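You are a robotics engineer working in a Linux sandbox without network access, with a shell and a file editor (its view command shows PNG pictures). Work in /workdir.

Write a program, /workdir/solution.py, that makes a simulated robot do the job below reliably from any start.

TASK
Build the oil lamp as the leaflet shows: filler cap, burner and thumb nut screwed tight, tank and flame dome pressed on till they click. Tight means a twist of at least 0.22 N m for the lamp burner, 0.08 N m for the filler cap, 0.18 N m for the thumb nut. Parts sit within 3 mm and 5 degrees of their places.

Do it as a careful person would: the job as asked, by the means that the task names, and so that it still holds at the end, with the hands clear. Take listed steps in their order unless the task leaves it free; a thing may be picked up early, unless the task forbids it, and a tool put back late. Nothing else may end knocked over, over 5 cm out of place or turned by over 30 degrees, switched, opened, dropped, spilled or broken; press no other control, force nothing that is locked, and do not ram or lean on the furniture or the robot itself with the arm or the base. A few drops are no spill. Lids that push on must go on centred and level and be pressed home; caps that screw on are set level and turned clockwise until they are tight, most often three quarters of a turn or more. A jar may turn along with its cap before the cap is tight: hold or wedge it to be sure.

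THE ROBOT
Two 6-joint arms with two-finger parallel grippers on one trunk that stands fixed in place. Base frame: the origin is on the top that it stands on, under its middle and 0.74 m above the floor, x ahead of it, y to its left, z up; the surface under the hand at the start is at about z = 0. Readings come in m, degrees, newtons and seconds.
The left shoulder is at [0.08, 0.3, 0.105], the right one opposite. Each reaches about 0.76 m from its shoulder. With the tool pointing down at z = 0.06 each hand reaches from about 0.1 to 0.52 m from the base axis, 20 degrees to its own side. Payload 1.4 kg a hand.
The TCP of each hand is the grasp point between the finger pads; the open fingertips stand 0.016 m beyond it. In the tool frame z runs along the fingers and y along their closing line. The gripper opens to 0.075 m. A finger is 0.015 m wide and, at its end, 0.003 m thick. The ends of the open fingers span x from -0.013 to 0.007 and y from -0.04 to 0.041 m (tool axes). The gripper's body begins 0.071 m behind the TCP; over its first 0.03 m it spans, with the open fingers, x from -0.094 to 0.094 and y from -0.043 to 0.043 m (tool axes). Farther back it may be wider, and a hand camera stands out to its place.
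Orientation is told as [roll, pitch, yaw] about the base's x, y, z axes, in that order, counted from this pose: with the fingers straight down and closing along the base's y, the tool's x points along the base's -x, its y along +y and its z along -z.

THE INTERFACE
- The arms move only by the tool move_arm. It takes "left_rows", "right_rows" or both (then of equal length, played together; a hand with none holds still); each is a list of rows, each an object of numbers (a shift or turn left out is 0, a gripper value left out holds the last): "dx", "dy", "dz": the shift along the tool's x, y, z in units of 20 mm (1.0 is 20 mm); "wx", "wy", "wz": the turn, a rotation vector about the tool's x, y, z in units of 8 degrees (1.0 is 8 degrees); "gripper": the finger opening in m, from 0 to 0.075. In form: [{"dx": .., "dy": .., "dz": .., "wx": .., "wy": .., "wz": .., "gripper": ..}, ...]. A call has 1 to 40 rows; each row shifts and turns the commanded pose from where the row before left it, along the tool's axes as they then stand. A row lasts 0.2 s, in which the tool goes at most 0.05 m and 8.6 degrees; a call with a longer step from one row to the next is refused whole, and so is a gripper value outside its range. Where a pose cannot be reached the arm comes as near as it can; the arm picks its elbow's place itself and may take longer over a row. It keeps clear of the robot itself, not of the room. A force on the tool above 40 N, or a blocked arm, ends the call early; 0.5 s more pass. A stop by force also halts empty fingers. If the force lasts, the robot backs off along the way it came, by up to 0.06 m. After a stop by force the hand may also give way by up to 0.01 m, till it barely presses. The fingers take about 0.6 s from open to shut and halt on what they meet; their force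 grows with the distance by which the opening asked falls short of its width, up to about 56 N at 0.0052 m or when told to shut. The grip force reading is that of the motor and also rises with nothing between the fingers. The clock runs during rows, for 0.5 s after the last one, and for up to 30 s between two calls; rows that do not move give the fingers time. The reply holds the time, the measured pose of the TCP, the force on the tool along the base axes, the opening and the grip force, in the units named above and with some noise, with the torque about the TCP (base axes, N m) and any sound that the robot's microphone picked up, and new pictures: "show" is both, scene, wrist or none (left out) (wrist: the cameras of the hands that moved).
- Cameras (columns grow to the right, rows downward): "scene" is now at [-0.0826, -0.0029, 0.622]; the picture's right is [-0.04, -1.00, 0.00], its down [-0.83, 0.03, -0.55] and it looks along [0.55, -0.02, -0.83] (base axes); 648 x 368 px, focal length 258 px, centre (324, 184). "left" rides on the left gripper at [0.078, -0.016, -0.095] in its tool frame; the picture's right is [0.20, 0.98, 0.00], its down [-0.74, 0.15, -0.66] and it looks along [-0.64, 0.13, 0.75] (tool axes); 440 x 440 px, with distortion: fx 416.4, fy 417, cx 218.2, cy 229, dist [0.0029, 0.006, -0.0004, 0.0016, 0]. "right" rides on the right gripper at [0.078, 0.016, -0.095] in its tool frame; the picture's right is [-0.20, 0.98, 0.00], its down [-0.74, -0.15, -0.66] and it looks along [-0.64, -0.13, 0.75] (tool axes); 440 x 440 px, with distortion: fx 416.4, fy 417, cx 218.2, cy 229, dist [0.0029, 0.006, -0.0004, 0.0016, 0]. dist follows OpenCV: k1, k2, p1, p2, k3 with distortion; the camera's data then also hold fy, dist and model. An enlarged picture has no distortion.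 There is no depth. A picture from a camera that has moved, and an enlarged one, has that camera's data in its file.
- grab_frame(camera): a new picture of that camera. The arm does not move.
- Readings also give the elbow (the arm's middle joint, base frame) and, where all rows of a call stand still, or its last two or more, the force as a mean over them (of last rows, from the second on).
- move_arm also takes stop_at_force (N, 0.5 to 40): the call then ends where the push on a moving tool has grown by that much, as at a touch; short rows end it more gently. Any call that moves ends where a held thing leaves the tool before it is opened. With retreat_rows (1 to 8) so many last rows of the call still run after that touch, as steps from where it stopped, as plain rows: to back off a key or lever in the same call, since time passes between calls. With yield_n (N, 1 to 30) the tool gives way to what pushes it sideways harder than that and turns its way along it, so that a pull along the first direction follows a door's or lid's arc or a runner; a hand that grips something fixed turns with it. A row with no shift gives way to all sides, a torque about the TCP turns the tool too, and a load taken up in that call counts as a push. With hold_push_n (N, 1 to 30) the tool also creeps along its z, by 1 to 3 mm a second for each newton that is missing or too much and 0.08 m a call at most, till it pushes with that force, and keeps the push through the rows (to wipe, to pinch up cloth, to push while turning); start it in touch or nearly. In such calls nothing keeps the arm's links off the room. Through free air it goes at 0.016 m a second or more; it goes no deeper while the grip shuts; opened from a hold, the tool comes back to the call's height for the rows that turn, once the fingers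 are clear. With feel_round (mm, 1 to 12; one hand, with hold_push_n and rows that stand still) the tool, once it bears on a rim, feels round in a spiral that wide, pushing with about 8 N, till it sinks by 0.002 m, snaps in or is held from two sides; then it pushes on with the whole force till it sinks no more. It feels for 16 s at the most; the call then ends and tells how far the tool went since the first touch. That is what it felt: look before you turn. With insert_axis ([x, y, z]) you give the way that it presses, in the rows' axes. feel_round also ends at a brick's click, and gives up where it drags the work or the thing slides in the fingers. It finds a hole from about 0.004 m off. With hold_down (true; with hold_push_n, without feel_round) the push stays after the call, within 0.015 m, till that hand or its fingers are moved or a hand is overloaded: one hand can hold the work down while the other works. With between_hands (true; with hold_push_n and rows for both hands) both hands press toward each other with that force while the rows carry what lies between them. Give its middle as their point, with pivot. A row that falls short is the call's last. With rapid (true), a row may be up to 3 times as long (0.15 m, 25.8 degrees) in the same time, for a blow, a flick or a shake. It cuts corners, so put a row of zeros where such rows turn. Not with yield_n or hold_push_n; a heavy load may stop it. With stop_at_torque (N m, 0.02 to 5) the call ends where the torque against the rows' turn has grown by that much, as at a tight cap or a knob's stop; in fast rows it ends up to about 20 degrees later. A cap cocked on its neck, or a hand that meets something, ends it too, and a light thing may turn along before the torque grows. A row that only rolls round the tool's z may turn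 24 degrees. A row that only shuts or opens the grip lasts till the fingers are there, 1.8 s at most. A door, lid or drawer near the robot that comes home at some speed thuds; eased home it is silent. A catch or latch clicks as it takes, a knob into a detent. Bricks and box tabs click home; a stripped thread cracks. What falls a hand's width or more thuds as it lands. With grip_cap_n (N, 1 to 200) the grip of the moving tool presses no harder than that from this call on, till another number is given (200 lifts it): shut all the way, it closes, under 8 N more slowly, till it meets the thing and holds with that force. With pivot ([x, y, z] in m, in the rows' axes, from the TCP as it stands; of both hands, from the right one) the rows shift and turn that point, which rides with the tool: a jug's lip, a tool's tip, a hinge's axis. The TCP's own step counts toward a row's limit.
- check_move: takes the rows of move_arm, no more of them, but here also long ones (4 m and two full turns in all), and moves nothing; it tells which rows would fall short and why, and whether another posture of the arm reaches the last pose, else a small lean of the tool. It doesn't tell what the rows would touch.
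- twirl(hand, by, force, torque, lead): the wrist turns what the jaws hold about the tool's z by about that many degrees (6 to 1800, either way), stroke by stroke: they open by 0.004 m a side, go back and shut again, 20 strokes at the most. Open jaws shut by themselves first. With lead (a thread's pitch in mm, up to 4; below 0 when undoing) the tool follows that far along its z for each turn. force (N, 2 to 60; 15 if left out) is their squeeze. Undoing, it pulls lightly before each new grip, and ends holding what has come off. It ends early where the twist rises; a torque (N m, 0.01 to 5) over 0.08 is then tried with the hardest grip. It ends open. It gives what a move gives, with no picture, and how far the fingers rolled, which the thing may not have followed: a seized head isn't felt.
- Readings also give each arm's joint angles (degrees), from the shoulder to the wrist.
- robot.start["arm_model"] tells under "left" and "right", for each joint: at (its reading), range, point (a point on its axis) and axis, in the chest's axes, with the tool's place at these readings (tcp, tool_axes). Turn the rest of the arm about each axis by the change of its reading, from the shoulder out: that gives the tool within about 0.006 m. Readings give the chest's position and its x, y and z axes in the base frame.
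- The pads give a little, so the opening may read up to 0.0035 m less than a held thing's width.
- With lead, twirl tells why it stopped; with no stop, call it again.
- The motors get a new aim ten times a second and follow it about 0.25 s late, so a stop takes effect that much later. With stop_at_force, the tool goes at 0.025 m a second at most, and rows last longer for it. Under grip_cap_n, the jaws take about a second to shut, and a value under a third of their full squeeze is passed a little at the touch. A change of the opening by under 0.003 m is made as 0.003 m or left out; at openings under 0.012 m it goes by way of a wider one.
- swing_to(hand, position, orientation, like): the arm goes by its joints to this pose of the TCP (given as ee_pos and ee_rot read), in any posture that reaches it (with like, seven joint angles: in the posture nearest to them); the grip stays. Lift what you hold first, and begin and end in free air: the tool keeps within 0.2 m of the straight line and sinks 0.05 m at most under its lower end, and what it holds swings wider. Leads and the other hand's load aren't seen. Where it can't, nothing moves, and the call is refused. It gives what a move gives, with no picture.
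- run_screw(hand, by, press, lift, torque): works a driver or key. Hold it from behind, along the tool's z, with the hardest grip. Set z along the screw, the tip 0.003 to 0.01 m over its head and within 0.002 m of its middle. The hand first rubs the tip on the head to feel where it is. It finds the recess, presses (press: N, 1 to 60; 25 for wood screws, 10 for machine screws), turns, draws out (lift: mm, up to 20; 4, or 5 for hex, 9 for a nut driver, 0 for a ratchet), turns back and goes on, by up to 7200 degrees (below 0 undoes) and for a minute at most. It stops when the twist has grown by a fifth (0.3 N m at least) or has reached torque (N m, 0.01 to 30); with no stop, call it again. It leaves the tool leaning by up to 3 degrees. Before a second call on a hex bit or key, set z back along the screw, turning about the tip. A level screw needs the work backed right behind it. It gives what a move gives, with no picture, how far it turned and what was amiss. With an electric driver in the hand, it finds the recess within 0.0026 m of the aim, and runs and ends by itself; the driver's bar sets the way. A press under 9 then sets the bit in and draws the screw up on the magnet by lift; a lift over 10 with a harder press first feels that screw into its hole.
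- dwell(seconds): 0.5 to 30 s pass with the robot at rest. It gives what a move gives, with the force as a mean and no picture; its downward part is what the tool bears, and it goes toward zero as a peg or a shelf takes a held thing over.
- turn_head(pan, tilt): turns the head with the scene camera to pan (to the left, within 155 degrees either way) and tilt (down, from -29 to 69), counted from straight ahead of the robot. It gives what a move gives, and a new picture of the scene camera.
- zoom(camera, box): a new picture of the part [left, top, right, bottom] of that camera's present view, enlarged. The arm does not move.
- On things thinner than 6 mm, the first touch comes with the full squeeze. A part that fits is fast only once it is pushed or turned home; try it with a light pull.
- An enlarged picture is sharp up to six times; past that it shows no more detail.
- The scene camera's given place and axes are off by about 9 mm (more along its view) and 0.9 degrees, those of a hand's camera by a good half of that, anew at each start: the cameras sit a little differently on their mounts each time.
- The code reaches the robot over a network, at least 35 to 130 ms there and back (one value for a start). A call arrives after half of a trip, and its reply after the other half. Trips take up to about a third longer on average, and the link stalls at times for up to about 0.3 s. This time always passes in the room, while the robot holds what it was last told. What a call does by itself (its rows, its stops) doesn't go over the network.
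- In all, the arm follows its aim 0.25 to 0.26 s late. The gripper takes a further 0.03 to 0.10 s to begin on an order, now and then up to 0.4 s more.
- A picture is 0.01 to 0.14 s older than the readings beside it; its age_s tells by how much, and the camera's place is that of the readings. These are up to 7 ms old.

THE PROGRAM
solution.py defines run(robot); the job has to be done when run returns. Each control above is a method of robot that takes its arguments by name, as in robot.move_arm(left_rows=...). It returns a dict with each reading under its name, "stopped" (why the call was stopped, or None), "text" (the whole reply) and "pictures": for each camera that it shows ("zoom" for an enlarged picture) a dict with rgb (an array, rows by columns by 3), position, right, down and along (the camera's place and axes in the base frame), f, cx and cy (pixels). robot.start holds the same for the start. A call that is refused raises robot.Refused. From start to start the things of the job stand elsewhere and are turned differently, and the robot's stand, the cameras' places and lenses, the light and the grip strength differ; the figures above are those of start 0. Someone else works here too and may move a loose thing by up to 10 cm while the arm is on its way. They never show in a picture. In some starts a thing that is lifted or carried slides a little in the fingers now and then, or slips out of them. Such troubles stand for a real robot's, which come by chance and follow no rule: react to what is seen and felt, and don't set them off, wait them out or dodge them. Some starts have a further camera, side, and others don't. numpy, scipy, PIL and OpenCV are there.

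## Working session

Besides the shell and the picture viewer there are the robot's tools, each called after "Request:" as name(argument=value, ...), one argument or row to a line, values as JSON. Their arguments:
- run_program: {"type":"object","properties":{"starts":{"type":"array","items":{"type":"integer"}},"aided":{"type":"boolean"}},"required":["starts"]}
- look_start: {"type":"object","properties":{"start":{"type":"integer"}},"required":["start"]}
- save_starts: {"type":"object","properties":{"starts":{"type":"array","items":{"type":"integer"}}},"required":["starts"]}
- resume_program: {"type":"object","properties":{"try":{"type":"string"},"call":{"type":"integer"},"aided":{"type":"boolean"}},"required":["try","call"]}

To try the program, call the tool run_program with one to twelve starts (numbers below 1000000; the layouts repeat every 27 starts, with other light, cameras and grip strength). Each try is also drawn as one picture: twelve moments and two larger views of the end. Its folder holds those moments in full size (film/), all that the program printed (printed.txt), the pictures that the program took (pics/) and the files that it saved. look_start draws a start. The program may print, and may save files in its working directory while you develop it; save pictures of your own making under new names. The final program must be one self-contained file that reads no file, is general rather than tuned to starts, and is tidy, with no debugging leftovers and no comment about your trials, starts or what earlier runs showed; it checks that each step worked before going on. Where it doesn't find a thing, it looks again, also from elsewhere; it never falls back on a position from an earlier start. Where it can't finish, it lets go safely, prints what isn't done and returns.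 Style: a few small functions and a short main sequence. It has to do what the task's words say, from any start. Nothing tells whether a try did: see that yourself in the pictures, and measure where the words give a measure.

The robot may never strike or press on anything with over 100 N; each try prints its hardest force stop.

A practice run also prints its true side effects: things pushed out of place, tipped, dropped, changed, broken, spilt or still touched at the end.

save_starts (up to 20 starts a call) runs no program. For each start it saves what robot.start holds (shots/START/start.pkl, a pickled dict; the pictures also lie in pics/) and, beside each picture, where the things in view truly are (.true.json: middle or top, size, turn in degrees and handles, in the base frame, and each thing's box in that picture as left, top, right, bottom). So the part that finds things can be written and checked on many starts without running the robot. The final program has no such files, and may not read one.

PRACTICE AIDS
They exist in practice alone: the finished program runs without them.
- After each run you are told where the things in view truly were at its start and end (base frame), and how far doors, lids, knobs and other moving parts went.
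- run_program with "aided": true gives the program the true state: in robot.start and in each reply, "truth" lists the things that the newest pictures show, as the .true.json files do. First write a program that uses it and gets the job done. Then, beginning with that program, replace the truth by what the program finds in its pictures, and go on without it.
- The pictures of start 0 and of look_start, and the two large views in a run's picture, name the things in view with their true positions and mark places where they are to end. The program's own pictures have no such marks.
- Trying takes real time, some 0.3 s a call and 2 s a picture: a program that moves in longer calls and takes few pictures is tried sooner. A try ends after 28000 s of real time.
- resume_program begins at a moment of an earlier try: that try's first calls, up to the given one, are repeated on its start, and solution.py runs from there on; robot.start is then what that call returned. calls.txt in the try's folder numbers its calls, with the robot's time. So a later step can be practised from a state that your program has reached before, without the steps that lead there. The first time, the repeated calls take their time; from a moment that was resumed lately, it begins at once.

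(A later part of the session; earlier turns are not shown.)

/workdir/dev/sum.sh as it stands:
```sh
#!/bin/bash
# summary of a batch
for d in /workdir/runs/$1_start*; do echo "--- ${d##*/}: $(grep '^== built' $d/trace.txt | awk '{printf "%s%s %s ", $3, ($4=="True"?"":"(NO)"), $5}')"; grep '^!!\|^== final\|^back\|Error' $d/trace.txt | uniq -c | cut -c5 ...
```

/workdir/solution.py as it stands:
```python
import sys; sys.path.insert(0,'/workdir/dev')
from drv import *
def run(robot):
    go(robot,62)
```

Request:
run_program(
  starts=[100,112,114,115,116,117,118,119,120,121,122,123],
)

```text
start 100: the program ran to its end; ended at 1896 s after 1216 calls; force stops 0; side effects: lamp nut is still touched; picture: runs/039_start100/film.png
truly, at the start (base frame, m): lamp stand middle [0.225, -0.005, 0.106], turned 164.0 degrees; cork washer middle [0.404, 0.239, 0.016], turned -93.0 degrees; lamp wick middle [0.405, 0.295, 0.06], turned -90.0 degrees; chimney collar middle [0.247, -0.343, 0.01], turned 66.0 degrees; glass chimney middle [0.428, -0.36, 0.08], turned -93.0 degrees; tin reflector middle [0.38, 0.384, 0.028], turned 176.0 degrees; oil tank middle [0.52, 0.169, 0.033], turned -76.0 degrees; lamp burner middle [0.375, -0.026, 0.022], turned 110.0 degrees; flame dome middle [0.466, -0.026, 0.02], turned 107.0 degrees; filler cap middle [0.152, -0.164, 0.008], turned -130.0 degrees; thumb nut middle [0.452, -0.146, 0.007], turned 134.0 degrees; leaflet middle [0.61, -0.153, 0.133], turned -88.0 degrees
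truly, at the end (base frame, m): lamp stand middle [0.216, 0.013, 0.106], turned -131.0 degrees; cork washer middle [0.201, 0.046, 0.062], turned -135.0 degrees; lamp wick middle [0.203, 0.045, 0.066], turned 175.0 degrees; chimney collar middle [0.204, 0.045, 0.092], turned 162.0 degrees; glass chimney middle [0.428, -0.36, 0.08], turned -93.0 degrees; tin reflector middle [0.261, -0.006, 0.147], turned -131.0 degrees; oil tank middle [0.192, 0.033, 0.043], turned -131.0 degrees; flame dome middle [0.202, 0.045, 0.108], turned 137.0 degrees; filler cap middle [0.162, -0.002, 0.068], turned 83.0 degrees; thumb nut middle [0.272, -0.015, 0.207], turned 106.0 degrees; leaflet middle [0.608, -0.182, 0.133], turned -84.0 degrees

start 112: the program ran to its end; ended at 1602 s after 918 calls; force stops 0; side effects: none; picture: runs/039_start112/film.png
truly, at the start (base frame, m): lamp stand middle [0.396, 0.047, 0.106], turned 74.0 degrees; cork washer middle [0.405, 0.225, 0.02], turned -90.0 degrees; lamp wick middle [0.405, 0.295, 0.06], turned -90.0 degrees; chimney collar middle [0.391, -0.125, 0.01], turned -35.0 degrees; glass chimney middle [0.274, -0.416, 0.08], turned -50.0 degrees; tin reflector middle [0.471, 0.29, 0.016], turned 153.0 degrees; oil tank middle [0.198, 0.207, 0.033], turned 8.0 degrees; lamp burner middle [0.262, -0.198, 0.022], turned 63.0 degrees; flame dome middle [0.435, -0.292, 0.02], turned -20.0 degrees; filler cap middle [0.317, -0.127, 0.008], turned 173.0 degrees; thumb nut middle [0.2, -0.107, 0.007], turned 82.0 degrees; leaflet middle [0.625, -0.097, 0.133], turned -87.0 degrees
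truly, at the end (base frame, m): lamp stand middle [0.249, 0.005, 0.106], turned -126.0 degrees; cork washer middle [0.232, 0.037, 0.062], turned -87.0 degrees; lamp wick middle [0.234, 0.036, 0.066], turned -112.0 degrees; chimney collar middle [0.233, 0.037, 0.092], turned 44.0 degrees; glass chimney middle [0.234, 0.038, 0.166], turned -4.0 degrees; tin reflector middle [0.295, -0.01, 0.147], turned -127.0 degrees; oil tank middle [0.224, 0.024, 0.043], turned -127.0 degrees; lamp burner middle [0.233, 0.037, 0.086], turned 137.0 degrees; flame dome middle [0.233, 0.037, 0.108], turned 2.0 degrees; filler cap middle [0.196, -0.013, 0.068], turned -142.0 degrees; thumb nut middle [0.307, -0.018, 0.207], turned 6.0 degrees

start 114: the program ran to its end; ended at 1690 s after 1004 calls; force stops 0; side effects: none; picture: runs/039_start114/film.png
truly, at the start (base frame, m): lamp stand middle [0.182, 0.107, 0.106], turned -86.0 degrees; cork washer middle [0.405, 0.325, 0.02], turned -90.0 degrees; lamp wick middle [0.405, 0.395, 0.06], turned -90.0 degrees; chimney collar middle [0.347, 0.017, 0.01], turned -15.0 degrees; glass chimney middle [0.438, -0.222, 0.08], turned 28.0 degrees; tin reflector middle [0.524, 0.393, 0.016], turned -160.0 degrees; oil tank middle [0.503, 0.204, 0.033], turned -168.0 degrees; lamp burner middle [0.327, 0.223, 0.022], turned 27.0 degrees; flame dome middle [0.198, -0.127, 0.02], turned 7.0 degrees; filler cap middle [0.309, -0.243, 0.008], turned 117.0 degrees; thumb nut middle [0.164, -0.223, 0.007], turned -83.0 degrees; leaflet middle [0.634, -0.122, 0.133], turned -93.0 degrees
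truly, at the end (base frame, m): lamp stand middle [0.247, 0.028, 0.106], turned -110.0 degrees; cork washer middle [0.222, 0.054, 0.062], turned -163.0 degrees; lamp wick middle [0.223, 0.054, 0.066], turned -130.0 degrees; chimney collar middle [0.224, 0.054, 0.092], turned 62.0 degrees; glass chimney middle [0.225, 0.055, 0.166], turned 59.0 degrees; tin reflector middle [0.296, 0.027, 0.147], turned -110.0 degrees; oil tank middle [0.218, 0.039, 0.043], turned -110.0 degrees; lamp burner middle [0.223, 0.054, 0.086], turned -29.0 degrees; flame dome middle [0.223, 0.054, 0.108], turned -41.0 degrees; filler cap middle [0.202, -0.004, 0.068], turned 87.0 degrees; thumb nut middle [0.31, 0.022, 0.207], turned -22.0 degrees

start 115: the program ran to its end; ended at 1852 s after 1168 calls; force stops 0; side effects: none; picture: runs/039_start115/film.png
truly, at the start (base frame, m): lamp stand middle [0.366, 0.074, 0.106], turned 170.0 degrees; cork washer middle [0.355, 0.275, 0.02], turned -90.0 degrees; lamp wick middle [0.355, 0.345, 0.06], turned -90.0 degrees; chimney collar middle [0.215, 0.218, 0.01], turned -74.0 degrees; glass chimney middle [0.099, -0.121, 0.08], turned -25.0 degrees; tin reflector middle [0.268, 0.476, 0.016], turned -54.0 degrees; oil tank middle [0.486, 0.259, 0.033], turned 169.0 degrees; lamp burner middle [0.343, -0.069, 0.022], turned -53.0 degrees; flame dome middle [0.423, -0.163, 0.02], turned 17.0 degrees; filler cap middle [0.381, -0.217, 0.008], turned 90.0 degrees; thumb nut middle [0.114, -0.227, 0.007], turned -85.0 degrees; leaflet middle [0.603, -0.075, 0.133], turned -88.0 degrees
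truly, at the end (base frame, m): lamp stand middle [0.294, 0.063, 0.106], turned -115.0 degrees; cork washer middle [0.272, 0.091, 0.062], turned -121.0 degrees; lamp wick middle [0.272, 0.09, 0.066], turned -166.0 degrees; chimney collar middle [0.273, 0.09, 0.092], turned -118.0 degrees; glass chimney middle [0.273, 0.089, 0.166], turned 49.0 degrees; tin reflector middle [0.343, 0.057, 0.147], turned -116.0 degrees; oil tank middle [0.266, 0.076, 0.043], turned -116.0 degrees; lamp burner middle [0.273, 0.09, 0.086], turned 76.0 degrees; flame dome middle [0.273, 0.09, 0.108], turned 56.0 degrees; filler cap middle [0.246, 0.035, 0.068], turned 98.0 degrees; thumb nut middle [0.356, 0.051, 0.207], turned -114.0 degrees

start 116: the program ran to its end; ended at 1691 s after 1017 calls; force stops 0; side effects: none; picture: runs/039_start116/film.png
truly, at the start (base frame, m): lamp stand middle [0.178, 0.035, 0.106], turned 122.0 degrees; cork washer middle [0.406, 0.238, 0.016], turned -93.0 degrees; lamp wick middle [0.405, 0.295, 0.06], turned -90.0 degrees; chimney collar middle [0.226, -0.341, 0.01], turned -90.0 degrees; glass chimney middle [0.429, -0.244, 0.08], turned 27.0 degrees; tin reflector middle [0.416, 0.441, 0.016], turned 118.0 degrees; oil tank middle [0.441, 0.1, 0.033], turned -5.0 degrees; lamp burner middle [0.191, -0.425, 0.022], turned 18.0 degrees; flame dome middle [0.318, -0.138, 0.02], turned 118.0 degrees; filler cap middle [0.244, -0.136, 0.008], turned -32.0 degrees; thumb nut middle [0.411, 0.005, 0.007], turned -159.0 degrees; leaflet middle [0.644, -0.204, 0.133], turned -84.0 degrees
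truly, at the end (base frame, m): lamp stand middle [0.212, 0.016, 0.106], turned -127.0 degrees; cork washer middle [0.196, 0.048, 0.062], turned -128.0 degrees; lamp wick middle [0.196, 0.047, 0.066], turned -136.0 degrees; chimney collar middle [0.198, 0.048, 0.092], turned -77.0 degrees; glass chimney middle [0.199, 0.048, 0.166], turned 24.0 degrees; tin reflector middle [0.258, 0.001, 0.147], turned -127.0 degrees; oil tank middle [0.187, 0.035, 0.043], turned -127.0 degrees; lamp burner middle [0.197, 0.048, 0.086], turned 61.0 degrees; flame dome middle [0.197, 0.048, 0.108], turned -163.0 degrees; filler cap middle [0.159, -0.002, 0.068], turned -94.0 degrees; thumb nut middle [0.27, -0.008, 0.207], turned -179.0 degrees

start 117: the program ran to its end; ended at 1588 s after 955 calls; force stops 0; side effects: none; picture: runs/039_start117/film.png
truly, at the start (base frame, m): lamp stand middle [0.366, -0.075, 0.106], turned -14.0 degrees; cork washer middle [0.405, 0.125, 0.02], turned -90.0 degrees; lamp wick middle [0.405, 0.195, 0.06], turned -90.0 degrees; chimney collar middle [0.458, -0.291, 0.01], turned 162.0 degrees; tin reflector middle [0.505, 0.277, 0.016], turned 25.0 degrees; oil tank middle [0.176, 0.184, 0.033], turned 54.0 degrees; lamp burner middle [0.33, -0.253, 0.022], turned -115.0 degrees; flame dome middle [0.227, 0.026, 0.02], turned 42.0 degrees; filler cap middle [0.263, -0.257, 0.008], turned 126.0 degrees; thumb nut middle [0.514, 0.006, 0.007], turned -101.0 degrees; leaflet middle [0.637, -0.271, 0.133], turned -88.0 degrees
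truly, at the end (base frame, m): lamp stand middle [0.255, -0.017, 0.106], turned -117.0 degrees; cork washer middle [0.234, 0.012, 0.062], turned -123.0 degrees; lamp wick middle [0.234, 0.01, 0.066], turned -86.0 degrees; chimney collar middle [0.235, 0.011, 0.092], turned -100.0 degrees; glass chimney middle [0.235, 0.013, 0.166], turned -6.0 degrees; tin reflector middle [0.304, -0.024, 0.147], turned -117.0 degrees; oil tank middle [0.228, -0.003, 0.043], turned -117.0 degrees; lamp burner middle [0.235, 0.011, 0.086], turned -77.0 degrees; flame dome middle [0.235, 0.011, 0.108], turned -145.0 degrees; filler cap middle [0.207, -0.044, 0.068], turned -162.0 degrees; thumb nut middle [0.317, -0.031, 0.207], turned -80.0 degrees

start 118: the program ran to its end; ended at 2679 s after 1276 calls; force stops 0; side effects: none; picture: runs/039_start118/film.png
truly, at the start (base frame, m): lamp stand middle [0.37, 0.08, 0.106], turned -35.0 degrees; cork washer middle [0.598, 0.239, 0.01], turned -135.0 degrees; lamp wick middle [0.636, 0.276, 0.06], turned -135.0 degrees; chimney collar middle [0.171, -0.249, 0.01], turned -129.0 degrees; glass chimney middle [0.244, -0.055, 0.08], turned 23.0 degrees; tin reflector middle [0.584, 0.363, 0.016], turned -96.0 degrees; oil tank middle [0.395, 0.302, 0.033], turned 1.0 degrees; lamp burner middle [0.057, 0.074, 0.022], turned 63.0 degrees; flame dome middle [0.216, -0.176, 0.02], turned -121.0 degrees; filler cap middle [0.126, 0.022, 0.008], turned 145.0 degrees; thumb nut middle [0.174, 0.123, 0.007], turned -175.0 degrees; leaflet middle [0.452, -0.225, 0.133], turned -135.0 degrees
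truly, at the end (base frame, m): lamp stand middle [0.279, -0.004, 0.106], turned -112.0 degrees; cork washer middle [0.612, 0.23, 0.004], turned -138.0 degrees; lamp wick middle [0.636, 0.276, 0.06], turned -135.0 degrees; chimney collar middle [0.171, -0.249, 0.01], turned -129.0 degrees; glass chimney middle [0.36, 0.427, 0.08], turned 139.0 degrees; tin reflector middle [0.584, 0.363, 0.016], turned -96.0 degrees; oil tank middle [0.25, 0.008, 0.043], turned -112.0 degrees; lamp burner middle [0.057, 0.074, 0.022], turned 63.0 degrees; flame dome middle [0.216, -0.176, 0.02], turned -121.0 degrees; filler cap middle [0.233, -0.035, 0.068], turned 116.0 degrees; thumb nut middle [0.174, 0.123, 0.007], turned -175.0 degrees; leaflet middle [0.452, -0.225, 0.133], turned -135.0 degrees

start 119: the program ran to its end; ended at 1555 s after 973 calls; force stops 0; side effects: none; picture: runs/039_start119/film.png
truly, at the start (base frame, m): lamp stand middle [0.303, -0.075, 0.106], turned -88.0 degrees; cork washer middle [0.405, 0.125, 0.02], turned -90.0 degrees; lamp wick middle [0.405, 0.195, 0.06], turned -90.0 degrees; chimney collar middle [0.344, -0.256, 0.01], turned 13.0 degrees; glass chimney middle [0.24, -0.387, 0.08], turned -89.0 degrees; tin reflector middle [0.535, 0.274, 0.016], turned -53.0 degrees; oil tank middle [0.162, 0.121, 0.033], turned -54.0 degrees; lamp burner middle [0.433, -0.272, 0.022], turned -158.0 degrees; flame dome middle [0.246, -0.279, 0.02], turned 68.0 degrees; filler cap middle [0.355, -0.458, 0.008], turned 108.0 degrees; thumb nut middle [0.479, 0.01, 0.007], turned 81.0 degrees; leaflet middle [0.632, -0.271, 0.133], turned -100.0 degrees
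truly, at the end (base frame, m): lamp stand middle [0.29, -0.046, 0.106], turned -110.0 degrees; cork washer middle [0.266, -0.019, 0.062], turned -108.0 degrees; lamp wick middle [0.268, -0.02, 0.066], turned -115.0 degrees; chimney collar middle [0.267, -0.02, 0.092], turned 57.0 degrees; glass chimney middle [0.267, -0.019, 0.166], turned 11.0 degrees; tin reflector middle [0.339, -0.047, 0.147], turned -111.0 degrees; oil tank middle [0.261, -0.035, 0.043], turned -110.0 degrees; lamp burner middle [0.267, -0.02, 0.086], turned -143.0 degrees; flame dome middle [0.267, -0.02, 0.108], turned 72.0 degrees; filler cap middle [0.245, -0.078, 0.068], turned -127.0 degrees; thumb nut middle [0.353, -0.052, 0.207], turned 10.0 degrees

start 120: the program ran to its end; ended at 1699 s after 977 calls; force stops 0; side effects: none; picture: runs/039_start120/film.png
truly, at the start (base frame, m): lamp stand middle [0.391, -0.162, 0.106], turned 100.0 degrees; cork washer middle [0.405, 0.025, 0.02], turned -90.0 degrees; lamp wick middle [0.405, 0.095, 0.06], turned -90.0 degrees; chimney collar middle [0.206, -0.474, 0.01], turned 59.0 degrees; glass chimney middle [0.478, -0.485, 0.08], turned -134.0 degrees; tin reflector middle [0.29, 0.057, 0.016], turned 9.0 degrees; oil tank middle [0.146, 0.157, 0.033], turned 22.0 degrees; lamp burner middle [0.208, -0.215, 0.022], turned -29.0 degrees; flame dome middle [0.255, -0.304, 0.02], turned 29.0 degrees; filler cap middle [0.374, -0.327, 0.008], turned 175.0 degrees; thumb nut middle [0.438, -0.316, 0.007], turned -147.0 degrees; leaflet middle [0.651, -0.395, 0.133], turned -90.0 degrees
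truly, at the end (base frame, m): lamp stand middle [0.231, -0.002, 0.106], turned -120.0 degrees; cork washer middle [0.211, 0.028, 0.062], turned -155.0 degrees; chimney collar middle [0.212, 0.028, 0.092], turned -100.0 degrees; glass chimney middle [0.213, 0.03, 0.166], turned -96.0 degrees; tin reflector middle [0.279, -0.011, 0.147], turned -121.0 degrees; oil tank middle [0.204, 0.014, 0.043], turned -120.0 degrees; lamp burner middle [0.212, 0.028, 0.086], turned 21.0 degrees; flame dome middle [0.212, 0.028, 0.108], turned 114.0 degrees; filler cap middle [0.181, -0.026, 0.068], turned -148.0 degrees; thumb nut middle [0.291, -0.019, 0.207], turned -83.0 degrees

start 121: the program ran to its end; ended at 1649 s after 986 calls; force stops 0; side effects: none; picture: runs/039_start121/film.png
truly, at the start (base frame, m): lamp stand middle [0.394, -0.045, 0.106], turned -120.0 degrees; cork washer middle [0.405, 0.125, 0.02], turned -90.0 degrees; lamp wick middle [0.405, 0.195, 0.06], turned -90.0 degrees; chimney collar middle [0.278, -0.23, 0.01], turned 132.0 degrees; glass chimney middle [0.374, -0.38, 0.08], turned -128.0 degrees; tin reflector middle [0.245, 0.267, 0.016], turned -39.0 degrees; oil tank middle [0.152, 0.044, 0.033], turned 130.0 degrees; lamp burner middle [0.481, -0.327, 0.022], turned -48.0 degrees; flame dome middle [0.392, -0.229, 0.02], turned -85.0 degrees; filler cap middle [0.474, -0.23, 0.008], turned 14.0 degrees; thumb nut middle [0.204, -0.059, 0.007], turned -167.0 degrees; leaflet middle [0.658, -0.222, 0.133], turned -94.0 degrees
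truly, at the end (base frame, m): lamp stand middle [0.287, -0.001, 0.106], turned -120.0 degrees; cork washer middle [0.267, 0.029, 0.062], turned -41.0 degrees; lamp wick middle [0.267, 0.03, 0.066], turned -147.0 degrees; chimney collar middle [0.267, 0.028, 0.092], turned 102.0 degrees; glass chimney middle [0.267, 0.028, 0.166], turned -107.0 degrees; tin reflector middle [0.335, -0.01, 0.147], turned -120.0 degrees; oil tank middle [0.26, 0.014, 0.043], turned -119.0 degrees; lamp burner middle [0.268, 0.028, 0.086], turned 26.0 degrees; flame dome middle [0.268, 0.028, 0.108], turned 15.0 degrees; filler cap middle [0.237, -0.026, 0.068], turned 83.0 degrees; thumb nut middle [0.348, -0.017, 0.207], turned -146.0 degrees

start 122: the program ran to its end; ended at 1954 s after 1230 calls; force stops 0; side effects: none; picture: runs/039_start122/film.png
truly, at the start (base frame, m): lamp stand middle [0.383, 0.023, 0.106], turned -86.0 degrees; cork washer middle [0.405, 0.225, 0.02], turned -90.0 degrees; lamp wick middle [0.405, 0.295, 0.06], turned -90.0 degrees; chimney collar middle [0.441, -0.133, 0.01], turned 12.0 degrees; glass chimney middle [0.385, -0.386, 0.08], turned -74.0 degrees; tin reflector middle [0.514, 0.394, 0.016], turned -127.0 degrees; oil tank middle [0.186, 0.051, 0.033], turned -151.0 degrees; lamp burner middle [0.318, -0.154, 0.022], turned -57.0 degrees; flame dome middle [0.351, 0.155, 0.02], turned -105.0 degrees; filler cap middle [0.319, -0.305, 0.008], turned 28.0 degrees; thumb nut middle [0.5, -0.28, 0.007], turned -15.0 degrees; leaflet middle [0.652, -0.158, 0.133], turned -95.0 degrees
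truly, at the end (base frame, m): lamp stand middle [0.287, 0.008, 0.106], turned -112.0 degrees; cork washer middle [0.265, 0.035, 0.062], turned -36.0 degrees; lamp wick middle [0.265, 0.035, 0.066], turned -170.0 degrees; chimney collar middle [0.265, 0.034, 0.092], turned 97.0 degrees; glass chimney middle [0.265, 0.035, 0.166], turned -30.0 degrees; tin reflector middle [0.336, 0.006, 0.147], turned -112.0 degrees; oil tank middle [0.258, 0.02, 0.043], turned -111.0 degrees; lamp burner middle [0.264, 0.035, 0.086], turned 78.0 degrees; flame dome middle [0.264, 0.035, 0.108], turned -51.0 degrees; filler cap middle [0.242, -0.023, 0.068], turned -4.0 degrees; thumb nut middle [0.35, 0.001, 0.207], turned 51.0 degrees

start 123: the program ran to its end; ended at 2228 s after 1300 calls; force stops 0; side effects: lamp nut is still touched; picture: runs/039_start123/film.png
truly, at the start (base frame, m): lamp stand middle [0.377, -0.019, 0.106], turned -169.0 degrees; cork washer middle [0.405, 0.175, 0.02], turned -90.0 degrees; lamp wick middle [0.405, 0.245, 0.06], turned -90.0 degrees; chimney collar middle [0.328, -0.436, 0.01], turned 144.0 degrees; glass chimney middle [0.203, -0.171, 0.08], turned -10.0 degrees; tin reflector middle [0.416, 0.387, 0.018], turned -90.0 degrees; oil tank middle [0.185, 0.055, 0.033], turned -24.0 degrees; lamp burner middle [0.247, -0.298, 0.022], turned 174.0 degrees; flame dome middle [0.399, -0.265, 0.02], turned 59.0 degrees; filler cap middle [0.233, -0.071, 0.008], turned -165.0 degrees; thumb nut middle [0.371, -0.177, 0.007], turned 98.0 degrees; leaflet middle [0.649, -0.16, 0.133], turned -87.0 degrees
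truly, at the end (base frame, m): lamp stand middle [0.287, 0.027, 0.106], turned -116.0 degrees; cork washer middle [0.266, 0.055, 0.062], turned -42.0 degrees; lamp wick middle [0.266, 0.056, 0.066], turned -179.0 degrees; chimney collar middle [0.266, 0.054, 0.092], turned -104.0 degrees; glass chimney middle [0.197, -0.172, 0.08], turned -172.0 degrees; tin reflector middle [0.336, 0.021, 0.147], turned -116.0 degrees; oil tank middle [0.259, 0.041, 0.043], turned -117.0 degrees; flame dome middle [0.266, 0.055, 0.108], turned 131.0 degrees; filler cap middle [0.238, 0.0, 0.068], turned -106.0 degrees; thumb nut middle [0.349, 0.015, 0.21], turned 100.0 degrees; leaflet middle [0.649, -0.16, 0.133], turned -87.0 degrees
```

```bash
cd /workdir; cp bak/solution_036.py solution.py; bash dev/sum.sh 039
```

```text
--- 039_start100: tank t246 cap t561 washer t638 burner t897 wick t975 collar t1048 dome t1148 reflector t1340 
  1 !! nut: the nut does not get tight
  1 !! OVERTIME
--- 039_start112: tank t262 cap t448 washer t518 burner t781 wick t863 collar t942 dome t1022 reflector t1119 nut t1489 chimney t1576 
  1 !! chimney: the lamp is built
  1 == final tank 1.1/0.5/0.5 cap 0.5/0.9/2.6 washer 1.3/0.2/0.1 burner 0.5/0.5/0.1 wick 0.5/-0.1/0.1 collar 0.7/0.2/0.3 dome 0.1/-0.1/0.5 reflector 1.1/0.6/1.6 nut 0.4/0.8/0.7 chimney 1.2/-0.4/0.
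--- 039_start114: tank t381 cap t533 washer t600 burner t811 wick t900 collar t972 dome t1083 reflector t1193 nut t1579 chimney t1665 
  1 !! chimney: the lamp is built
  1 == final tank 1.1/0.2/0.1 cap 0.2/0.8/0.5 washer 1.4/0.3/0.3 burner 0.0/0.7/0.2 wick 0.3/-0.2/0.3 collar 0.9/0.3/0.3 dome 0.1/-0.1/0.3 reflector 0.7/0.5/1.0 nut 0.3/0.8/0.3 chimney 1.3/0.1/0.7
--- 039_start115: tank t304 cap t480 washer t547 burner t824 wick t899 collar t1025 dome t1112 reflector t1206 nut t1689 chimney t1833 
  1 !! nut: the right arm was stopped: out of reach
  1 !! chimney: the lamp is built
  1 == final tank 0.4/0.3/0.7 cap 0.0/0.6/0.2 washer 0.9/0.1/0.4 burner 0.2/0.5/0.2 wick 0.5/-0.1/0.5 collar 0.9/0.7/0.5 dome 0.2/0.1/1.2 reflector 0.9/0.5/1.1 nut 0.6/1.2/0.6 chimney 0.6/-0.4/0.6
--- 039_start116: tank t221 cap t397 washer t532 burner t762 wick t872 collar t972 dome t1057 reflector t1210 nut t1584 chimney t1666 
  1 !! washer: the left hand has no proper grip
  1 !! chimney: the lamp is built
  1 == final tank 0.9/0.5/0.4 cap 0.1/0.5/0.4 washer 1.0/0.2/0.1 burner 0.1/0.7/0.4 wick 0.5/-0.1/0.3 collar 0.9/0.2/0.2 dome 0.1/-0.1/0.4 reflector 1.2/0.7/1.5 nut 0.0/1.1/0.6 chimney 0.8/0.2/0.5
--- 039_start117: tank t299 cap t492 washer t569 burner t797 wick t867 collar t944 dome t1024 reflector t1136 nut t1485 chimney t1566 
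  1 !! chimney: the lamp is built
  1 == final tank 0.7/0.2/0.4 cap 0.2/0.7/2.1 washer 0.9/0.2/0.2 burner 0.3/0.5/0.7 wick 0.8/-0.1/0.4 collar 0.3/0.2/0.4 dome 0.1/-0.0/0.1 reflector 1.1/0.3/1.1 nut 0.3/1.5/0.5 chimney 0.3/0.3/0.3
--- 039_start118: tank t297 cap t460 
  1 !! washer: the left hand has no proper grip
  6 !! washer: the washer is not to be seen
  1 !! OVERTIME
--- 039_start119: tank t220 cap t379 washer t448 burner t683 wick t754 collar t883 dome t975 reflector t1078 nut t1462 chimney t1534 
  1 !! chimney: the lamp is built
  1 == final tank 0.9/0.6/0.0 cap 0.1/0.6/0.3 washer 1.4/0.2/0.1 burner 0.2/0.6/0.2 wick 0.8/-0.1/0.3 collar 0.6/0.1/0.3 dome 0.1/-0.0/0.4 reflector 0.9/0.8/1.3 nut 0.6/1.2/1.4 chimney 0.2/-0.5/0.
--- 039_start120: tank t377 cap t548 washer t621 burner t854 wick t936 collar t1062 dome t1139 reflector t1237 nut t1599 chimney t1674 
  1 !! chimney: the lamp is built
  1 == final tank 1.3/0.2/0.2 cap 0.2/0.6/0.4 washer 1.0/0.2/0.3 burner 0.1/0.7/0.2 wick 0.2/-0.2/0.3 collar 0.7/0.1/0.3 dome 0.1/-0.0/0.1 reflector 0.9/0.8/1.1 nut 0.2/1.2/0.4 chimney 1.4/0.2/0.4
--- 039_start121: tank t340 cap t500 washer t567 burner t812 wick t894 collar t988 dome t1066 reflector t1162 nut t1552 chimney t1628 
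  1 !! chimney: the lamp is built
  1 == final tank 1.0/0.6/0.3 cap 0.1/0.6/0.3 washer 0.7/0.1/0.2 burner 0.1/0.6/0.1 wick 0.2/-0.1/1.2 collar 0.8/0.3/0.0 dome 0.1/-0.2/0.7 reflector 1.0/0.6/1.4 nut 0.5/1.2/0.9 chimney 0.3/-0.7/0.
--- 039_start122: tank t584 cap t740 washer t833 burner t1148 wick t1217 collar t1287 dome t1363 reflector t1464 nut t1836 chimney t1934 
  5 !! tank: the tank is not where it was
  1 !! burner: a pose is out of reach
  1 !! chimney: the lamp is built
  1 == final tank 0.8/0.1/0.3 cap 1.3/2.5/2.9 washer 0.6/0.4/0.8 burner 0.2/0.8/0.2 wick 1.3/2.0/0.7 collar 0.5/0.5/0.4 dome 0.3/0.1/0.7 reflector 0.8/0.3/0.6 nut 0.7/1.3/0.9 chimney 0.8/-0.2/0.7
--- 039_start123: tank t1163 cap t1353 washer t1419 burner t1685 wick t1760 collar t1831 dome t1910 reflector t2016 
  1 !! OVERTIME
```

```bash
cd /workdir/runs; echo 100; sed -n '/== built reflector/,$p' 039_start100/trace.txt | grep '^  <\|^>\|^!!' | cut -c1-150 | head -90
```

```text
100
> mount nut (real 2604s)
> take nut left w26 f20 t35 a0 (real 2605s)
  < measure rel [ 0.2 -1.9 33.4] lean 1.1 yaw 130 
  < measure rel [ 0.8 -1.2 26.2] lean 0.7 yaw 130 
  < measure rel [ 0.8 -1.2 26.2] lean 0.9 yaw 130 
  < measure rel [-0.9  0.3 12.4] lean 0.7 yaw 130 
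  < measure rel [ 0.3  0.4 15.8] lean 0.6 yaw 130 
  < push 17.8 8 rel [ 0.6 -0.   8.2] lean 1.2 yaw 130 
  < measure rel [-0.1  0.2  7.9] lean 0.8 yaw 130 
  < stroke (6.0, 0.29) (False, 53) level 7.63 off 0.2 7.9 0.8 
  < regrip () None level 8.46 off 0.1 8.5 1.1 
  < stroke (6.0, 0.29) (False, 113) level 7.99 off 0.1 8.5 1.1 
  < regrip () None level 8.12 off 0.1 8.1 1.1 
  < stroke (6.0, 0.29) (False, 113) level 7.64 off 0.1 8.1 1.1 
  < regrip () None level 7.51 off 0.1 7.5 1.2 
  < stroke (6.0, 0.29) (False, 113) level 7.03 off 0.1 7.5 1.2 
  < regrip () None level 7.41 off 0.1 7.4 1.1 
  < stroke (6.0, 0.29) (False, 119) level 6.91 off 0.1 7.4 1.1 
  < regrip () None level 6.93 off 0.2 6.9 1.1 
  < stroke (6.0, 0.29) (False, 113) level 6.46 off 0.2 6.9 1.1 
  < regrip () None level 6.65 off 0.1 6.7 1.2 
  < stroke (6.0, 0.29) (False, 113) level 6.18 off 0.1 6.7 1.2 
  < regrip () None level 6.54 off 0.2 6.5 1.1 
  < stroke (6.0, 0.29) (False, 119) level 6.04 off 0.2 6.5 1.1 
  < regrip () None level 6.00 off 0.2 6.0 1.1 
  < stroke (6.0, 0.29) (False, 113) level 5.53 off 0.2 6.0 1.1 
  < regrip () None level 5.67 off 0.2 5.7 1.1 
  < stroke (6.0, 0.29) (False, 114) level 5.19 off 0.2 5.7 1.1 
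  < regrip () None level 5.28 off 0.2 5.3 1.1 
  < stroke (6.0, 0.29) (False, 119) level 4.78 off 0.2 5.3 1.1 
  < regrip () None level 5.14 off 0.2 5.1 1.1 
  < stroke (6.0, 0.29) (False, 119) level 4.64 off 0.2 5.1 1.1 
  < regrip () None level 4.57 off 0.2 4.6 1.3 
  < stroke (6.0, 0.29) (False, 113) level 4.10 off 0.2 4.6 1.3 
  < regrip () None level 4.35 off 0.2 4.4 1.2 
  < stroke (6.0, 0.29) (False, 119) level 3.86 off 0.2 4.4 1.2 
  < regrip () None level 4.09 off 0.2 4.1 1.3 
  < stroke (6.0, 0.29) (False, 118) level 3.60 off 0.2 4.1 1.3 
  < regrip () None level 3.88 off 0.2 3.9 1.0 
  < stroke (6.0, 0.29) (False, 119) level 3.38 off 0.2 3.9 1.0 
  < regrip () None level 3.22 off 0.2 3.2 1.2 
  < stroke (6.0, 0.29) (False, 113) level 2.74 off 0.2 3.2 1.2 
  < regrip () None level 3.02 off 0.2 3.0 0.9 
  < stroke (6.0, 0.29) (False, 119) level 2.52 off 0.2 3.0 0.9 
  < regrip () None level 2.82 off 0.2 2.8 1.2 
  < stroke (6.0, 0.29) (False, 119) level 2.33 off 0.2 2.8 1.2 
  < regrip () None level 2.27 off 0.7 2.3 1.2 
  < stroke (6.0, 0.29) (True, 30) level 2.14 off 0.7 2.3 1.2 
  < regrip () None level 2.14 off 0.7 2.1 1.0 
  < stroke (2.0, 0.29) (True, 27) level 2.03 off 0.7 2.1 1.0 
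  < regrip () None level 2.33 off 0.7 2.3 1.2 
  < stroke (2.0, 0.29) (True, 1) level 2.33 off 0.7 2.3 1.2 
  < regrip () None level 2.32 off 0.8 2.3 1.0 
  < stroke (2.0, 0.29) (True, 1) level 2.31 off 0.8 2.3 1.0 
  < regrip () None level 2.30 off 0.8 2.3 1.2 
  < stroke (2.0, 0.29) (True, 1) level 2.29 off 0.8 2.3 1.2 
  < regrip () None level 2.45 off 0.8 2.4 1.1 
  < stroke (2.0, 0.29) (True, 1) level 2.44 off 0.8 2.4 1.1 
  < regrip () None level 2.30 off 0.8 2.3 1.2 
  < stroke (2.0, 0.29) (True, 2) level 2.29 off 0.8 2.3 1.2 
  < regrip () None level 2.43 off 0.8 2.4 1.3 
  < stroke (2.0, 0.29) (True, 1) level 2.43 off 0.8 2.4 1.3 
  < regrip () None level 2.44 off 0.8 2.4 1.2 
  < stroke (2.0, 0.29) (True, 1) level 2.44 off 0.8 2.4 1.2 
  < regrip () None level 2.48 off 0.7 2.5 1.2 
  < stroke (2.0, 0.29) (True, 2) level 2.47 off 0.7 2.5 1.2 
  < regrip () None level 2.48 off 0.8 2.5 1.2 
  < stroke (2.0, 0.29) (True, 3) level 2.47 off 0.8 2.5 1.2 
  < regrip () None level 2.41 off 0.7 2.4 1.2 
  < stroke (2.0, 0.29) (True, 1) level 2.40 off 0.7 2.4 1.2 
  < regrip () None level 2.40 off 0.8 2.4 1.2 
  < stroke (2.0, 0.29) (True, 2) level 2.39 off 0.8 2.4 1.2 
  < regrip () None level 2.35 off 0.7 2.3 1.2 
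  < stroke (2.0, 0.29) (True, 3) level 2.33 off 0.7 2.3 1.2 
  < regrip () None level 2.44 off 0.7 2.4 1.2 
  < stroke (2.0, 0.29) (True, 2) level 2.43 off 0.7 2.4 1.2 
  < regrip () None level 2.48 off 0.7 2.5 1.1 
  < stroke (2.0, 0.29) (True, 1) level 2.48 off 0.7 2.5 1.1 
  < regrip () None level 2.51 off 0.8 2.5 1.2 
  < stroke (2.0, 0.29) (True, 1) level 2.50 off 0.8 2.5 1.2 
  < regrip () None level 2.35 off 0.7 2.4 1.4 
  < stroke (2.0, 0.29) (True, 5) level 2.33 off 0.7 2.4 1.4 
!! nut: the nut does not get tight
> recover (real 3650s)
> recheck nut (real 3676s)
> mount nut (real 3688s)
> take nut left w26 f5 t35 a0 (real 3689s)
  < stroke (4.0, 0.29) (True, 7) level 1.03 off 1.0 1.1 0.7 
!! OVERTIME
```

```bash
cd /workdir/runs; echo 123; sed -n '1,/== built tank/p' 039_start123/trace.txt | grep '^>\|^!!\|survey\|==' | cut -c1-170 | head -70; echo 118;  sed -n '/== built cap/,$p' 039_start118/trace.txt | cut -c1-220 | head -50
```

```text
123
  survey stand [371,-21,105]; tank [176,51,33]; rack [395,250,49]; leaflet [644,-160,131]; cap [226,-75,7]; washer [402,177,10]; burner [243,-304,22]; wick [393,245,60]; 
== checkpoint ready call 53
> set_aside tank (real 246s)
> take tank left w58 f0 t5 a0 (real 247s)
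> lay_down left (real 277s)
> let_go left (real 315s)
> set_aside cap (real 332s)
> take cap right w25 f9 t10 a0 (real 333s)
> lay_down right (real 352s)
> let_go right (real 396s)
> set_aside chimney (real 413s)
> take chimney left w40 f16 t45 a0 (real 436s)
> lay_down left (real 450s)
> let_go left (real 460s)
> set_aside chimney (real 476s)
> take chimney right w40 f3 t30 a0 (real 486s)
> lay_down right (real 507s)
> let_go right (real 524s)
> set_aside chimney (real 549s)
> take chimney right w40 f23 t40 a0 (real 560s)
> lay_down right (real 583s)
> let_go right (real 603s)
> set_aside chimney (real 621s)
> take chimney left w40 f16 t40 a0 (real 631s)
> lay_down left (real 659s)
> let_go left (real 682s)
> set_aside chimney (real 786s)
> take chimney right w40 f4 t35 a0 (real 819s)
> lay_down right (real 846s)
> let_go right (real 864s)
> set_aside chimney (real 886s)
> take chimney left w40 f18 t65 a0 (real 887s)
> lay_down left (real 920s)
> let_go left (real 942s)
> set_aside chimney (real 963s)
> take chimney left w40 f22 t40 a0 (real 974s)
> lay_down left (real 1003s)
> let_go left (real 1020s)
> set_aside chimney (real 1045s)
> take chimney right w40 f10 t25 a0 (real 1056s)
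> lay_down right (real 1079s)
> let_go right (real 1096s)
> set_aside chimney (real 1114s)
> take chimney right w40 f5 t30 a0 (real 1117s)
> lay_down right (real 1144s)
> let_go right (real 1168s)
> set_aside chimney (real 1193s)
> take chimney left w40 f16 t65 a0 (real 1205s)
> lay_down left (real 1229s)
> let_go left (real 1250s)
> set_aside chimney (real 1274s)
> take chimney left w40 f22 t45 a0 (real 1286s)
> lay_down left (real 1314s)
> let_go left (real 1336s)
> set_aside chimney (real 1360s)
> take chimney right w40 f13 t40 a0 (real 1362s)
> lay_down right (real 1392s)
> let_go right (real 1408s)
> set_aside chimney (real 1423s)
> take chimney left w40 f1 t40 a0 (real 1435s)
> lay_down left (real 1456s)
> let_go left (real 1473s)
> set_aside chimney (real 1494s)
> take chimney right w40 f11 t25 a0 (real 1505s)
> lay_down right (real 1529s)
> let_go right (real 1546s)
> set_aside chimney (real 1563s)
> take chimney left w40 f2 t65 a0 (real 1575s)
> lay_down left (real 1597s)
> let_go left (real 1622s)
118
== built cap True t460 real 908 cpu 81
#267 t469  L n32  p [453.8 170.6 306. ] F [-0.3  0.  -0.4] M [-0.01, -0.05, 0.04] g36.4/0 
#268 t471  L n10  p [471.7 264.7 136.7] F [-1.6 -0.1 -0.7] M [0.01, -0.01, 0.04] g36.4/0 
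  #269 bearings left camera True rack 0.46/0.1, washer 0.81/0.2, reflector 0.76/0.1
> mount washer (real 921s)
#271 t478  L n19  p [340.7 287.5 523.9] F [ 0.4  0.9 -0. ] M [0.02, 0.04, 0.0] g36.4/0 
#272 t479  L n1 {'grip_cap_n': 200} p [340.3 288.4 525.9] F [-0.3  0.4 -0.2] M [-0.01, 0.0, 0.0] g71.6/0 
  ask l w50 f16 t-40 a0 0.008 True
> take washer left w50 f3 t30 a0 (real 928s)
#274 t480  L n1 {'grip_cap_n': 200} p [340.3 288.3 525.9] F [-0.3 -0.3 -0.4] M [0.01, 0.02, 0.0] g71.6/0 
#276 t484  L n15  p [568.2 229.2 200.7] F [-1.6  0.7 -1.3] M [-0.02, -0.02, -0.03] g71.6/0 
#277 t486  L n8  p [573.8 219.1  82.8] F [-0.2  0.3  0.1] M [-0.03, 0.01, 0.01] g71.6/0 
  #278 look L: fingers 0.83/0.1, washer 0.78/2.8, wick 0.64/0.7 
#279 t488  L n6  p [587.  228.6  55.1] F [-0.4  0.1  0.6] M [-0.02, 0.05, -0.02] g71.6/0 
  #280 look L: fingers 0.76/0.0, washer 0.67/1.8, wick 0.63/0.6 
#281 t490  L n3 {'stop_at_force': 20} p [588.6 232.2  43.3] F [ 0.  -0.5  0.6] M [-0.03, 0.02, -0.01] g71.6/0 
#282 t491  L n3 {'stop_at_force': 20} p [592.7 231.4  45.9] F [-4.3  0.6 -0.7] M [-0.04, -0.02, -0.01] g71.6/0 
#283 t492  L n3 {'stop_at_force': 20} p [591.6 231.7  45.6] F [ 1.8 -1.  -0.1] M [-0.02, -0.01, 0.01] g71.6/0 
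#284 t494  L n3 {'stop_at_force': 20} p [591.3 232.3  45.3] F [ 3.1 -1.   0.4] M [-0.03, -0.04, 0.02] g71.6/0 
#285 t496  L n4 {'stop_at_force': 15} p [592.4 238.2  29.4] F [-1.3  0.2  0.8] M [0.01, 0.03, 0.06] g71.6/0 
#286 t497  L n3 {'stop_at_force': 20} p [599.2 239.1  27.2] F [ 0.4 -0.9  3.1] M [0.11, 0.15, 0.07] g71.6/0 
#287 t498  L n3 {'stop_at_force': 20} p [600.5 238.3  30. ] F [-1.7  0.3 -0.2] M [0.02, 0.0, 0.01] g71.6/0 
#288 t499  L n3 {'stop_at_force': 20} p [598.3 239.   28.1] F [ 4.7 -1.1  1.6] M [0.03, 0.02, 0.03] g71.6/0 
#289 t500  L n3 {'stop_at_force': 20} p [598.3 239.2  28.2] F [ 5.2 -1.7  1.4] M [0.01, 0.03, 0.0] g71.6/0 
#290 t501  L n3 {'stop_at_force': 20} p [598.2 239.2  28.2] F [ 4.7 -1.5  0.8] M [0.03, 0.01, 0.01] g71.6/0 
#291 t504  L n1 {'grip_cap_n': 25} p [597.8 238.5  30.7] F [-0.5  0.   0.1] M [-0.11, -0.09, 0.01] g32.0/23 
!! washer: the left hand has no proper grip
> recover (real 951s)
#292 t505  L n1  p [598.1 239.4  31.5] F [ 4.9 -1.8  1.4] M [0.37, 0.38, 0.18] g32.0/22 
#293 t506  L n1 {'grip_cap_n': 200} p [596.4 239.6  29.3] F [ 2.1 -0.7 -0.1] M [0.03, -0.01, 0.04] g46.8/0 
#294 t509  L n7 {'stop_at_force': 15} p [578.9 226.2  62. ] F [ 0.5 -0.1 -1.2] M [-0.04, -0.02, -0.04] g46.8/0 
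#295 t510  R n1  p [ 334.4 -303.2  506.2] F [ 0.  -0.5  1.7] M [-0.01, 0.02, -0.03] g75.2/0 
#296 t510  R n1 {'grip_cap_n': 200} p [ 334.1 -304.2  506.5] F [0.5 0.6 1.4] M [0.0, 0.0, 0.03] g75.2/0 
#298 t515  L n17  p [436.5 276.6 448.8] F [-0.1 -0.1  0.4] M [0.01, 0.04, 0.02] g46.8/0 
#299 t517  L n8  p [339.5 287.4 524.7] F [-0.1 -0.7 -1.3] M [-0.01, 0.05, 0.05] g46.8/0 
#300 t518 turn_head R n0 {'pan': 0, 'tilt': 55} p [ 334.1 -304.2  506.3] F [0.4 0.5 0.3] M [-0.02, 0.01, 0.0] g75.2/0 
  #309 bearings scene True stand 0.63/0.1, tank 0.69/0.0, rack 0.61/0.1, cap 0.76/0.4, burner 0.45/0.1, wick 0.70/0.0, collar 0.61/0.1, dome 0.65/0.1, nut 0.62/0.0, chimney 0.67/0.1, reflector 0.86/0.1
  find washer False 0.6s
  survey stand [285,5,105]; rack [636,298,49]; leaflet [442,-213,131]; washer ?; burner [57,77,22]; wick [632,295,59]; collar [181,-245,10]; dome [224,-170,20]; nut [174,130,7]; chimney [353,440,80]; reflector [577,381,1
#311 t530  L n19  p [470.6 305.5 142.9] F [-2.7 -0.8 -1.3] M [-0.01, 0.0, -0.02] g46.8/0 
  #312 bearings left camera True rack 0.46/0.3, wick 0.56/0.0, reflector 0.70/0.2
  find washer False 0.9s
  #312 review gone [] washer ?
#314 t537  L n24  p [345.2  44.7 203.4] F [1.5 0.  0.2] M [0.0, -0.08, -0.02] g46.8/0 
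  #315 bearings left camera True stand 0.51/0.3, tank 0.72/0.1, cap 0.56/0.1, nut 0.71/0.1
  find washer False 0.2s
  #315 review gone [] washer ?
#317 t542  L n13  p [303.2 192.2 180.8] F [ 0.7 -0.6  0.7] M [-0.03, 0.06, 0.0] g46.8/0 
  #318 bearings left camera True rack 0.83/0.1, chimney 0.51/0.1, reflector 0.88/0.0
  find washer False 0.1s
```

```bash
cd /workdir; cat dev/tile.py | head -20; python3 - <<'E'
from PIL import Image
d='/workdir/runs/039_start118/'
import os
fs=['v278.jpg','v280.jpg','v312.jpg','v318.jpg']
ims=[Image.open(d+f).resize((560,560)) for f in fs]
W=Image.new('RGB',(1120,1120))
for i,im in enumerate(ims): W.paste(im,(560*(i%2),560*(i//2)))
W.save('/tmp/w/a.jpg',quality=88)
print([f for f in sorted(os.listdir(d)) if 'survey' in f])
E
sed -n 93,101p src/b_things.py; sed -n 124,148p src/b_things.py; sed -n 1,36p src/b_things.py
```

```text
import sys,glob
from PIL import Image,ImageDraw
def tile(files,cols=3,out='/tmp/o.png',scale=1.0,rot=0):
    ims=[Image.open(f).convert('RGB').rotate(rot) for f in files]
    if scale!=1: ims=[m.resize((int(m.width*scale),int(m.height*scale)),Image.LANCZOS) for m in ims]
    w=max(m.width for m in ims);h=max(m.height for m in ims)
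    W=Image.new('RGB',(w*min(cols,len(ims)),h*((len(ims)+cols-1)//cols)))
    for i,m in enumerate(ims):
        ImageDraw.Draw(m).text((2,2),files[i].split('/')[-1][:-4],fill=(255,255,0));W.paste(m,((i%cols)*w,(i//cols)*h))
    W.save(out)
if __name__=='__main__':
    a=sys.argv[1:];kw={}
    while a[0][0]=='-':
        k=a.pop(0);v=a.pop(0)
        kw[{'-c':'cols','-o':'out','-s':'scale','-r':'rot'}[k]]=v if k=='-o' else float(v) if k=='-s' else int(v)
    tile(a,**kw)
['v024_survey.jpg', 'v034_survey.jpg', 'v044_survey.jpg', 'v1053_survey.jpg', 'v1201_survey.jpg', 'v309_survey.jpg', 'v457_survey.jpg', 'v603_survey.jpg', 'v750_survey.jpg', 'v903_survey.jpg']
def make_rack():
    socket = lathe([(5.5, 5), (13, 5), (13, 38.5), (5.5, 38.5)], sides=20)
    peg = lathe([(0, 5), (7, 5), (7, 69), (3.9, 69), (3.9, 98), (0, 98)], (-80, 25, 0), 4)
    rails = [((x - 2, x + 2), (-17, 17), (5, 18)) for x in (50, 90)]
    board = ((-124, 114), (-43, 43), (0, 8))
    return Thing("rack", Mesh(box(*board, 1.5), socket, peg, *(box(*rail) for rail in rails)), "wood",
                 [block(*board), drum(13, (8, 38.5)), block((-87, -73), (18, 32), (8, 98)), *(block(*r) for r in rails)])


def make_things():
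    return [
        make_stand(), make_tank(), make_rack(), make_leaflet(),
        make_round("cap", "red", [(0, 11), (8, 11), (8, 0), (12.4, 0), (12.4, 10.9), (12.2, 10.9), (12.2, 13.1),
                                  (12, 13.8), (11.5, 14.3), (10.8, 14.5), (0, 14.5)], (12.5, 0, 15)),
        make_round("washer", "cork", [(17.75, 0), (25, 0), (25, 3.5), (17.75, 3.5)], (25, 0, 3.5)),
        make_round("burner", "brass", [(0, 0), (22, 0), (22, 18), (16, 18), (16, 24), (13, 24), (13, 33), (12, 34),
                                       (8, 34), (8, 44), (6.75, 44), (5.5, 38), (5.5, 20), (0, 20)],
                   (22, 0, 18), (16, 18, 24), (13, 24, 34), (8, 34, 44)),
        make_round("wick", "white", [(0, 0), (3, 0), (4.55, 3), (4.55, 101), (3, 104), (0, 104)], (4.5, 0, 104), sides=16),
        make_round("collar", "brass", [(16.6, 0), (29, 0), (29, 19.1), (28.1, 19.6), (26.2, 16), (26.2, 4), (16.6, 4)],
                   (29, 0, 20)),
        make_round("dome", "copper", [(7, 0), (18, 0), (18, 25), (15.2, 34), (9.05, 39.2), (7, 38.15)], (18, 0, 39)),
        make_round("nut", "brass", [(3.3, 0), (7.5, 0), (7.5, 4.2), (12.8, 4.2), (12.8, 14), (3.3, 14)], (13, 0, 14)),
        make_round("chimney", "glass", [(0, 0), (25.4, 0), (25.4, 25.5), (33.2, 43.5), (36, 60.5), (32.6, 78.3),
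                                        (22.5, 104.8), (19.9, 119.5), (19.9, 160), (0, 160)],
                   (26, 0, 28), (36, 28, 85), (30, 85, 100), (23, 100, 115), (20, 115, 160)),
        make_reflector(),
    ]


FINGER = [(-62, -70, 5.9, 1.8, 24.9), (-54.3, -66.6, 6.4, 3.3, 24.9), (-42, -55.7, 6.4, 2.55, 19.8),
          (-12.2, -29.2, 6.4, 0.75, 7.4), (6.1, -13.1, 6.2, 0, 4.2), (16, -4.9, 5.5, 0.2, 2.9)]


from a_geometry import *


# ---------------------------------------------------------------- the things

Step = collections.namedtuple("Step", "host seat clear entry catch play focus view twist")
STEPS = {  # the seat on the host; heights over it where the part is clear, enters and is caught; side play;
    # the height and the radius to be watched (all in mm); the twist that makes it tight (N m)
    "tank": Step("stand", (0, -32, 10), 30, 14, 9, 1.0, 14, 130, 0),
    "cap": Step("tank", (46, 0, 50), 25, 10, 6.5, 0.8, 10, 45, 0.08),
    "washer": Step("tank", (-16, 0, 50), 30, 16, 2.5, 1.0, 16, 55, 0),
    "burner": Step("tank", (-16, 0, 53.5), 28, 12.5, 8, 0.8, 12, 55, 0.22),
    "wick": Step("burner", (0, 0, -49.7), 106, 94, 7, 1.0, 94, 45, 0),
    "collar": Step("burner", (0, 0, 18), 46, 6, 2, 0.45, 6, 60, 0),
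    "dome": Step("burner", (0, 0, 24), 40, 10, 7, 0.6, 10, 50, 0),
    "reflector": Step("stand", (-16, 61, 151), 72, 60, 2.5, 0.6, 60, 90, 0),
    "nut": Step("stand", (-16, 61, 199), 26, 12, 9, 0.6, 0, 55, 0.18),
    "chimney": Step("collar", (0, 0, 4), 52, 16, 3, 1.0, 45, 95, 0),
}
TABLE_TINT = np.array([0.12, -0.13, 4.95])
COLOURS = {  # ranges of log red/green, log green/blue and log brightness, relative to the table's
    "black": ((-0.15, -0.06), (0.1, 0.22), (-1.5, -0.55)),
    "green": ((-1.0, -0.5), (0.25, 0.6), (-1.0, 0.0)),
    "red": ((0.6, 1.3), (0.05, 0.32), (-1.0, -0.1)),
    "brass": ((0.08, 0.35), (0.7, 1.7), (-1.3, 0.1)),
    "copper": ((0.33, 0.65), (0.28, 0.65), (-1.2, -0.1)),
    "cork": ((0.09, 0.18), (0.45, 0.6), (-0.6, 0.1)),
    "wood": ((-0.04, 0.04), (0.34, 0.46), (-0.6, 0.15)),
    "white": ((-0.12, -0.04), (0.16, 0.28), (-0.1, 0.6)),
    "glass": ((-0.13, -0.055), (0.025, 0.1), (-0.45, -0.05)),
    "table": ((-0.02, 0.02), (-0.03, 0.04), (-0.7, 0.3)),
}


class Thing:
    """A part, a fixture, a hand or a camera, posed in its parent's frame."""
```

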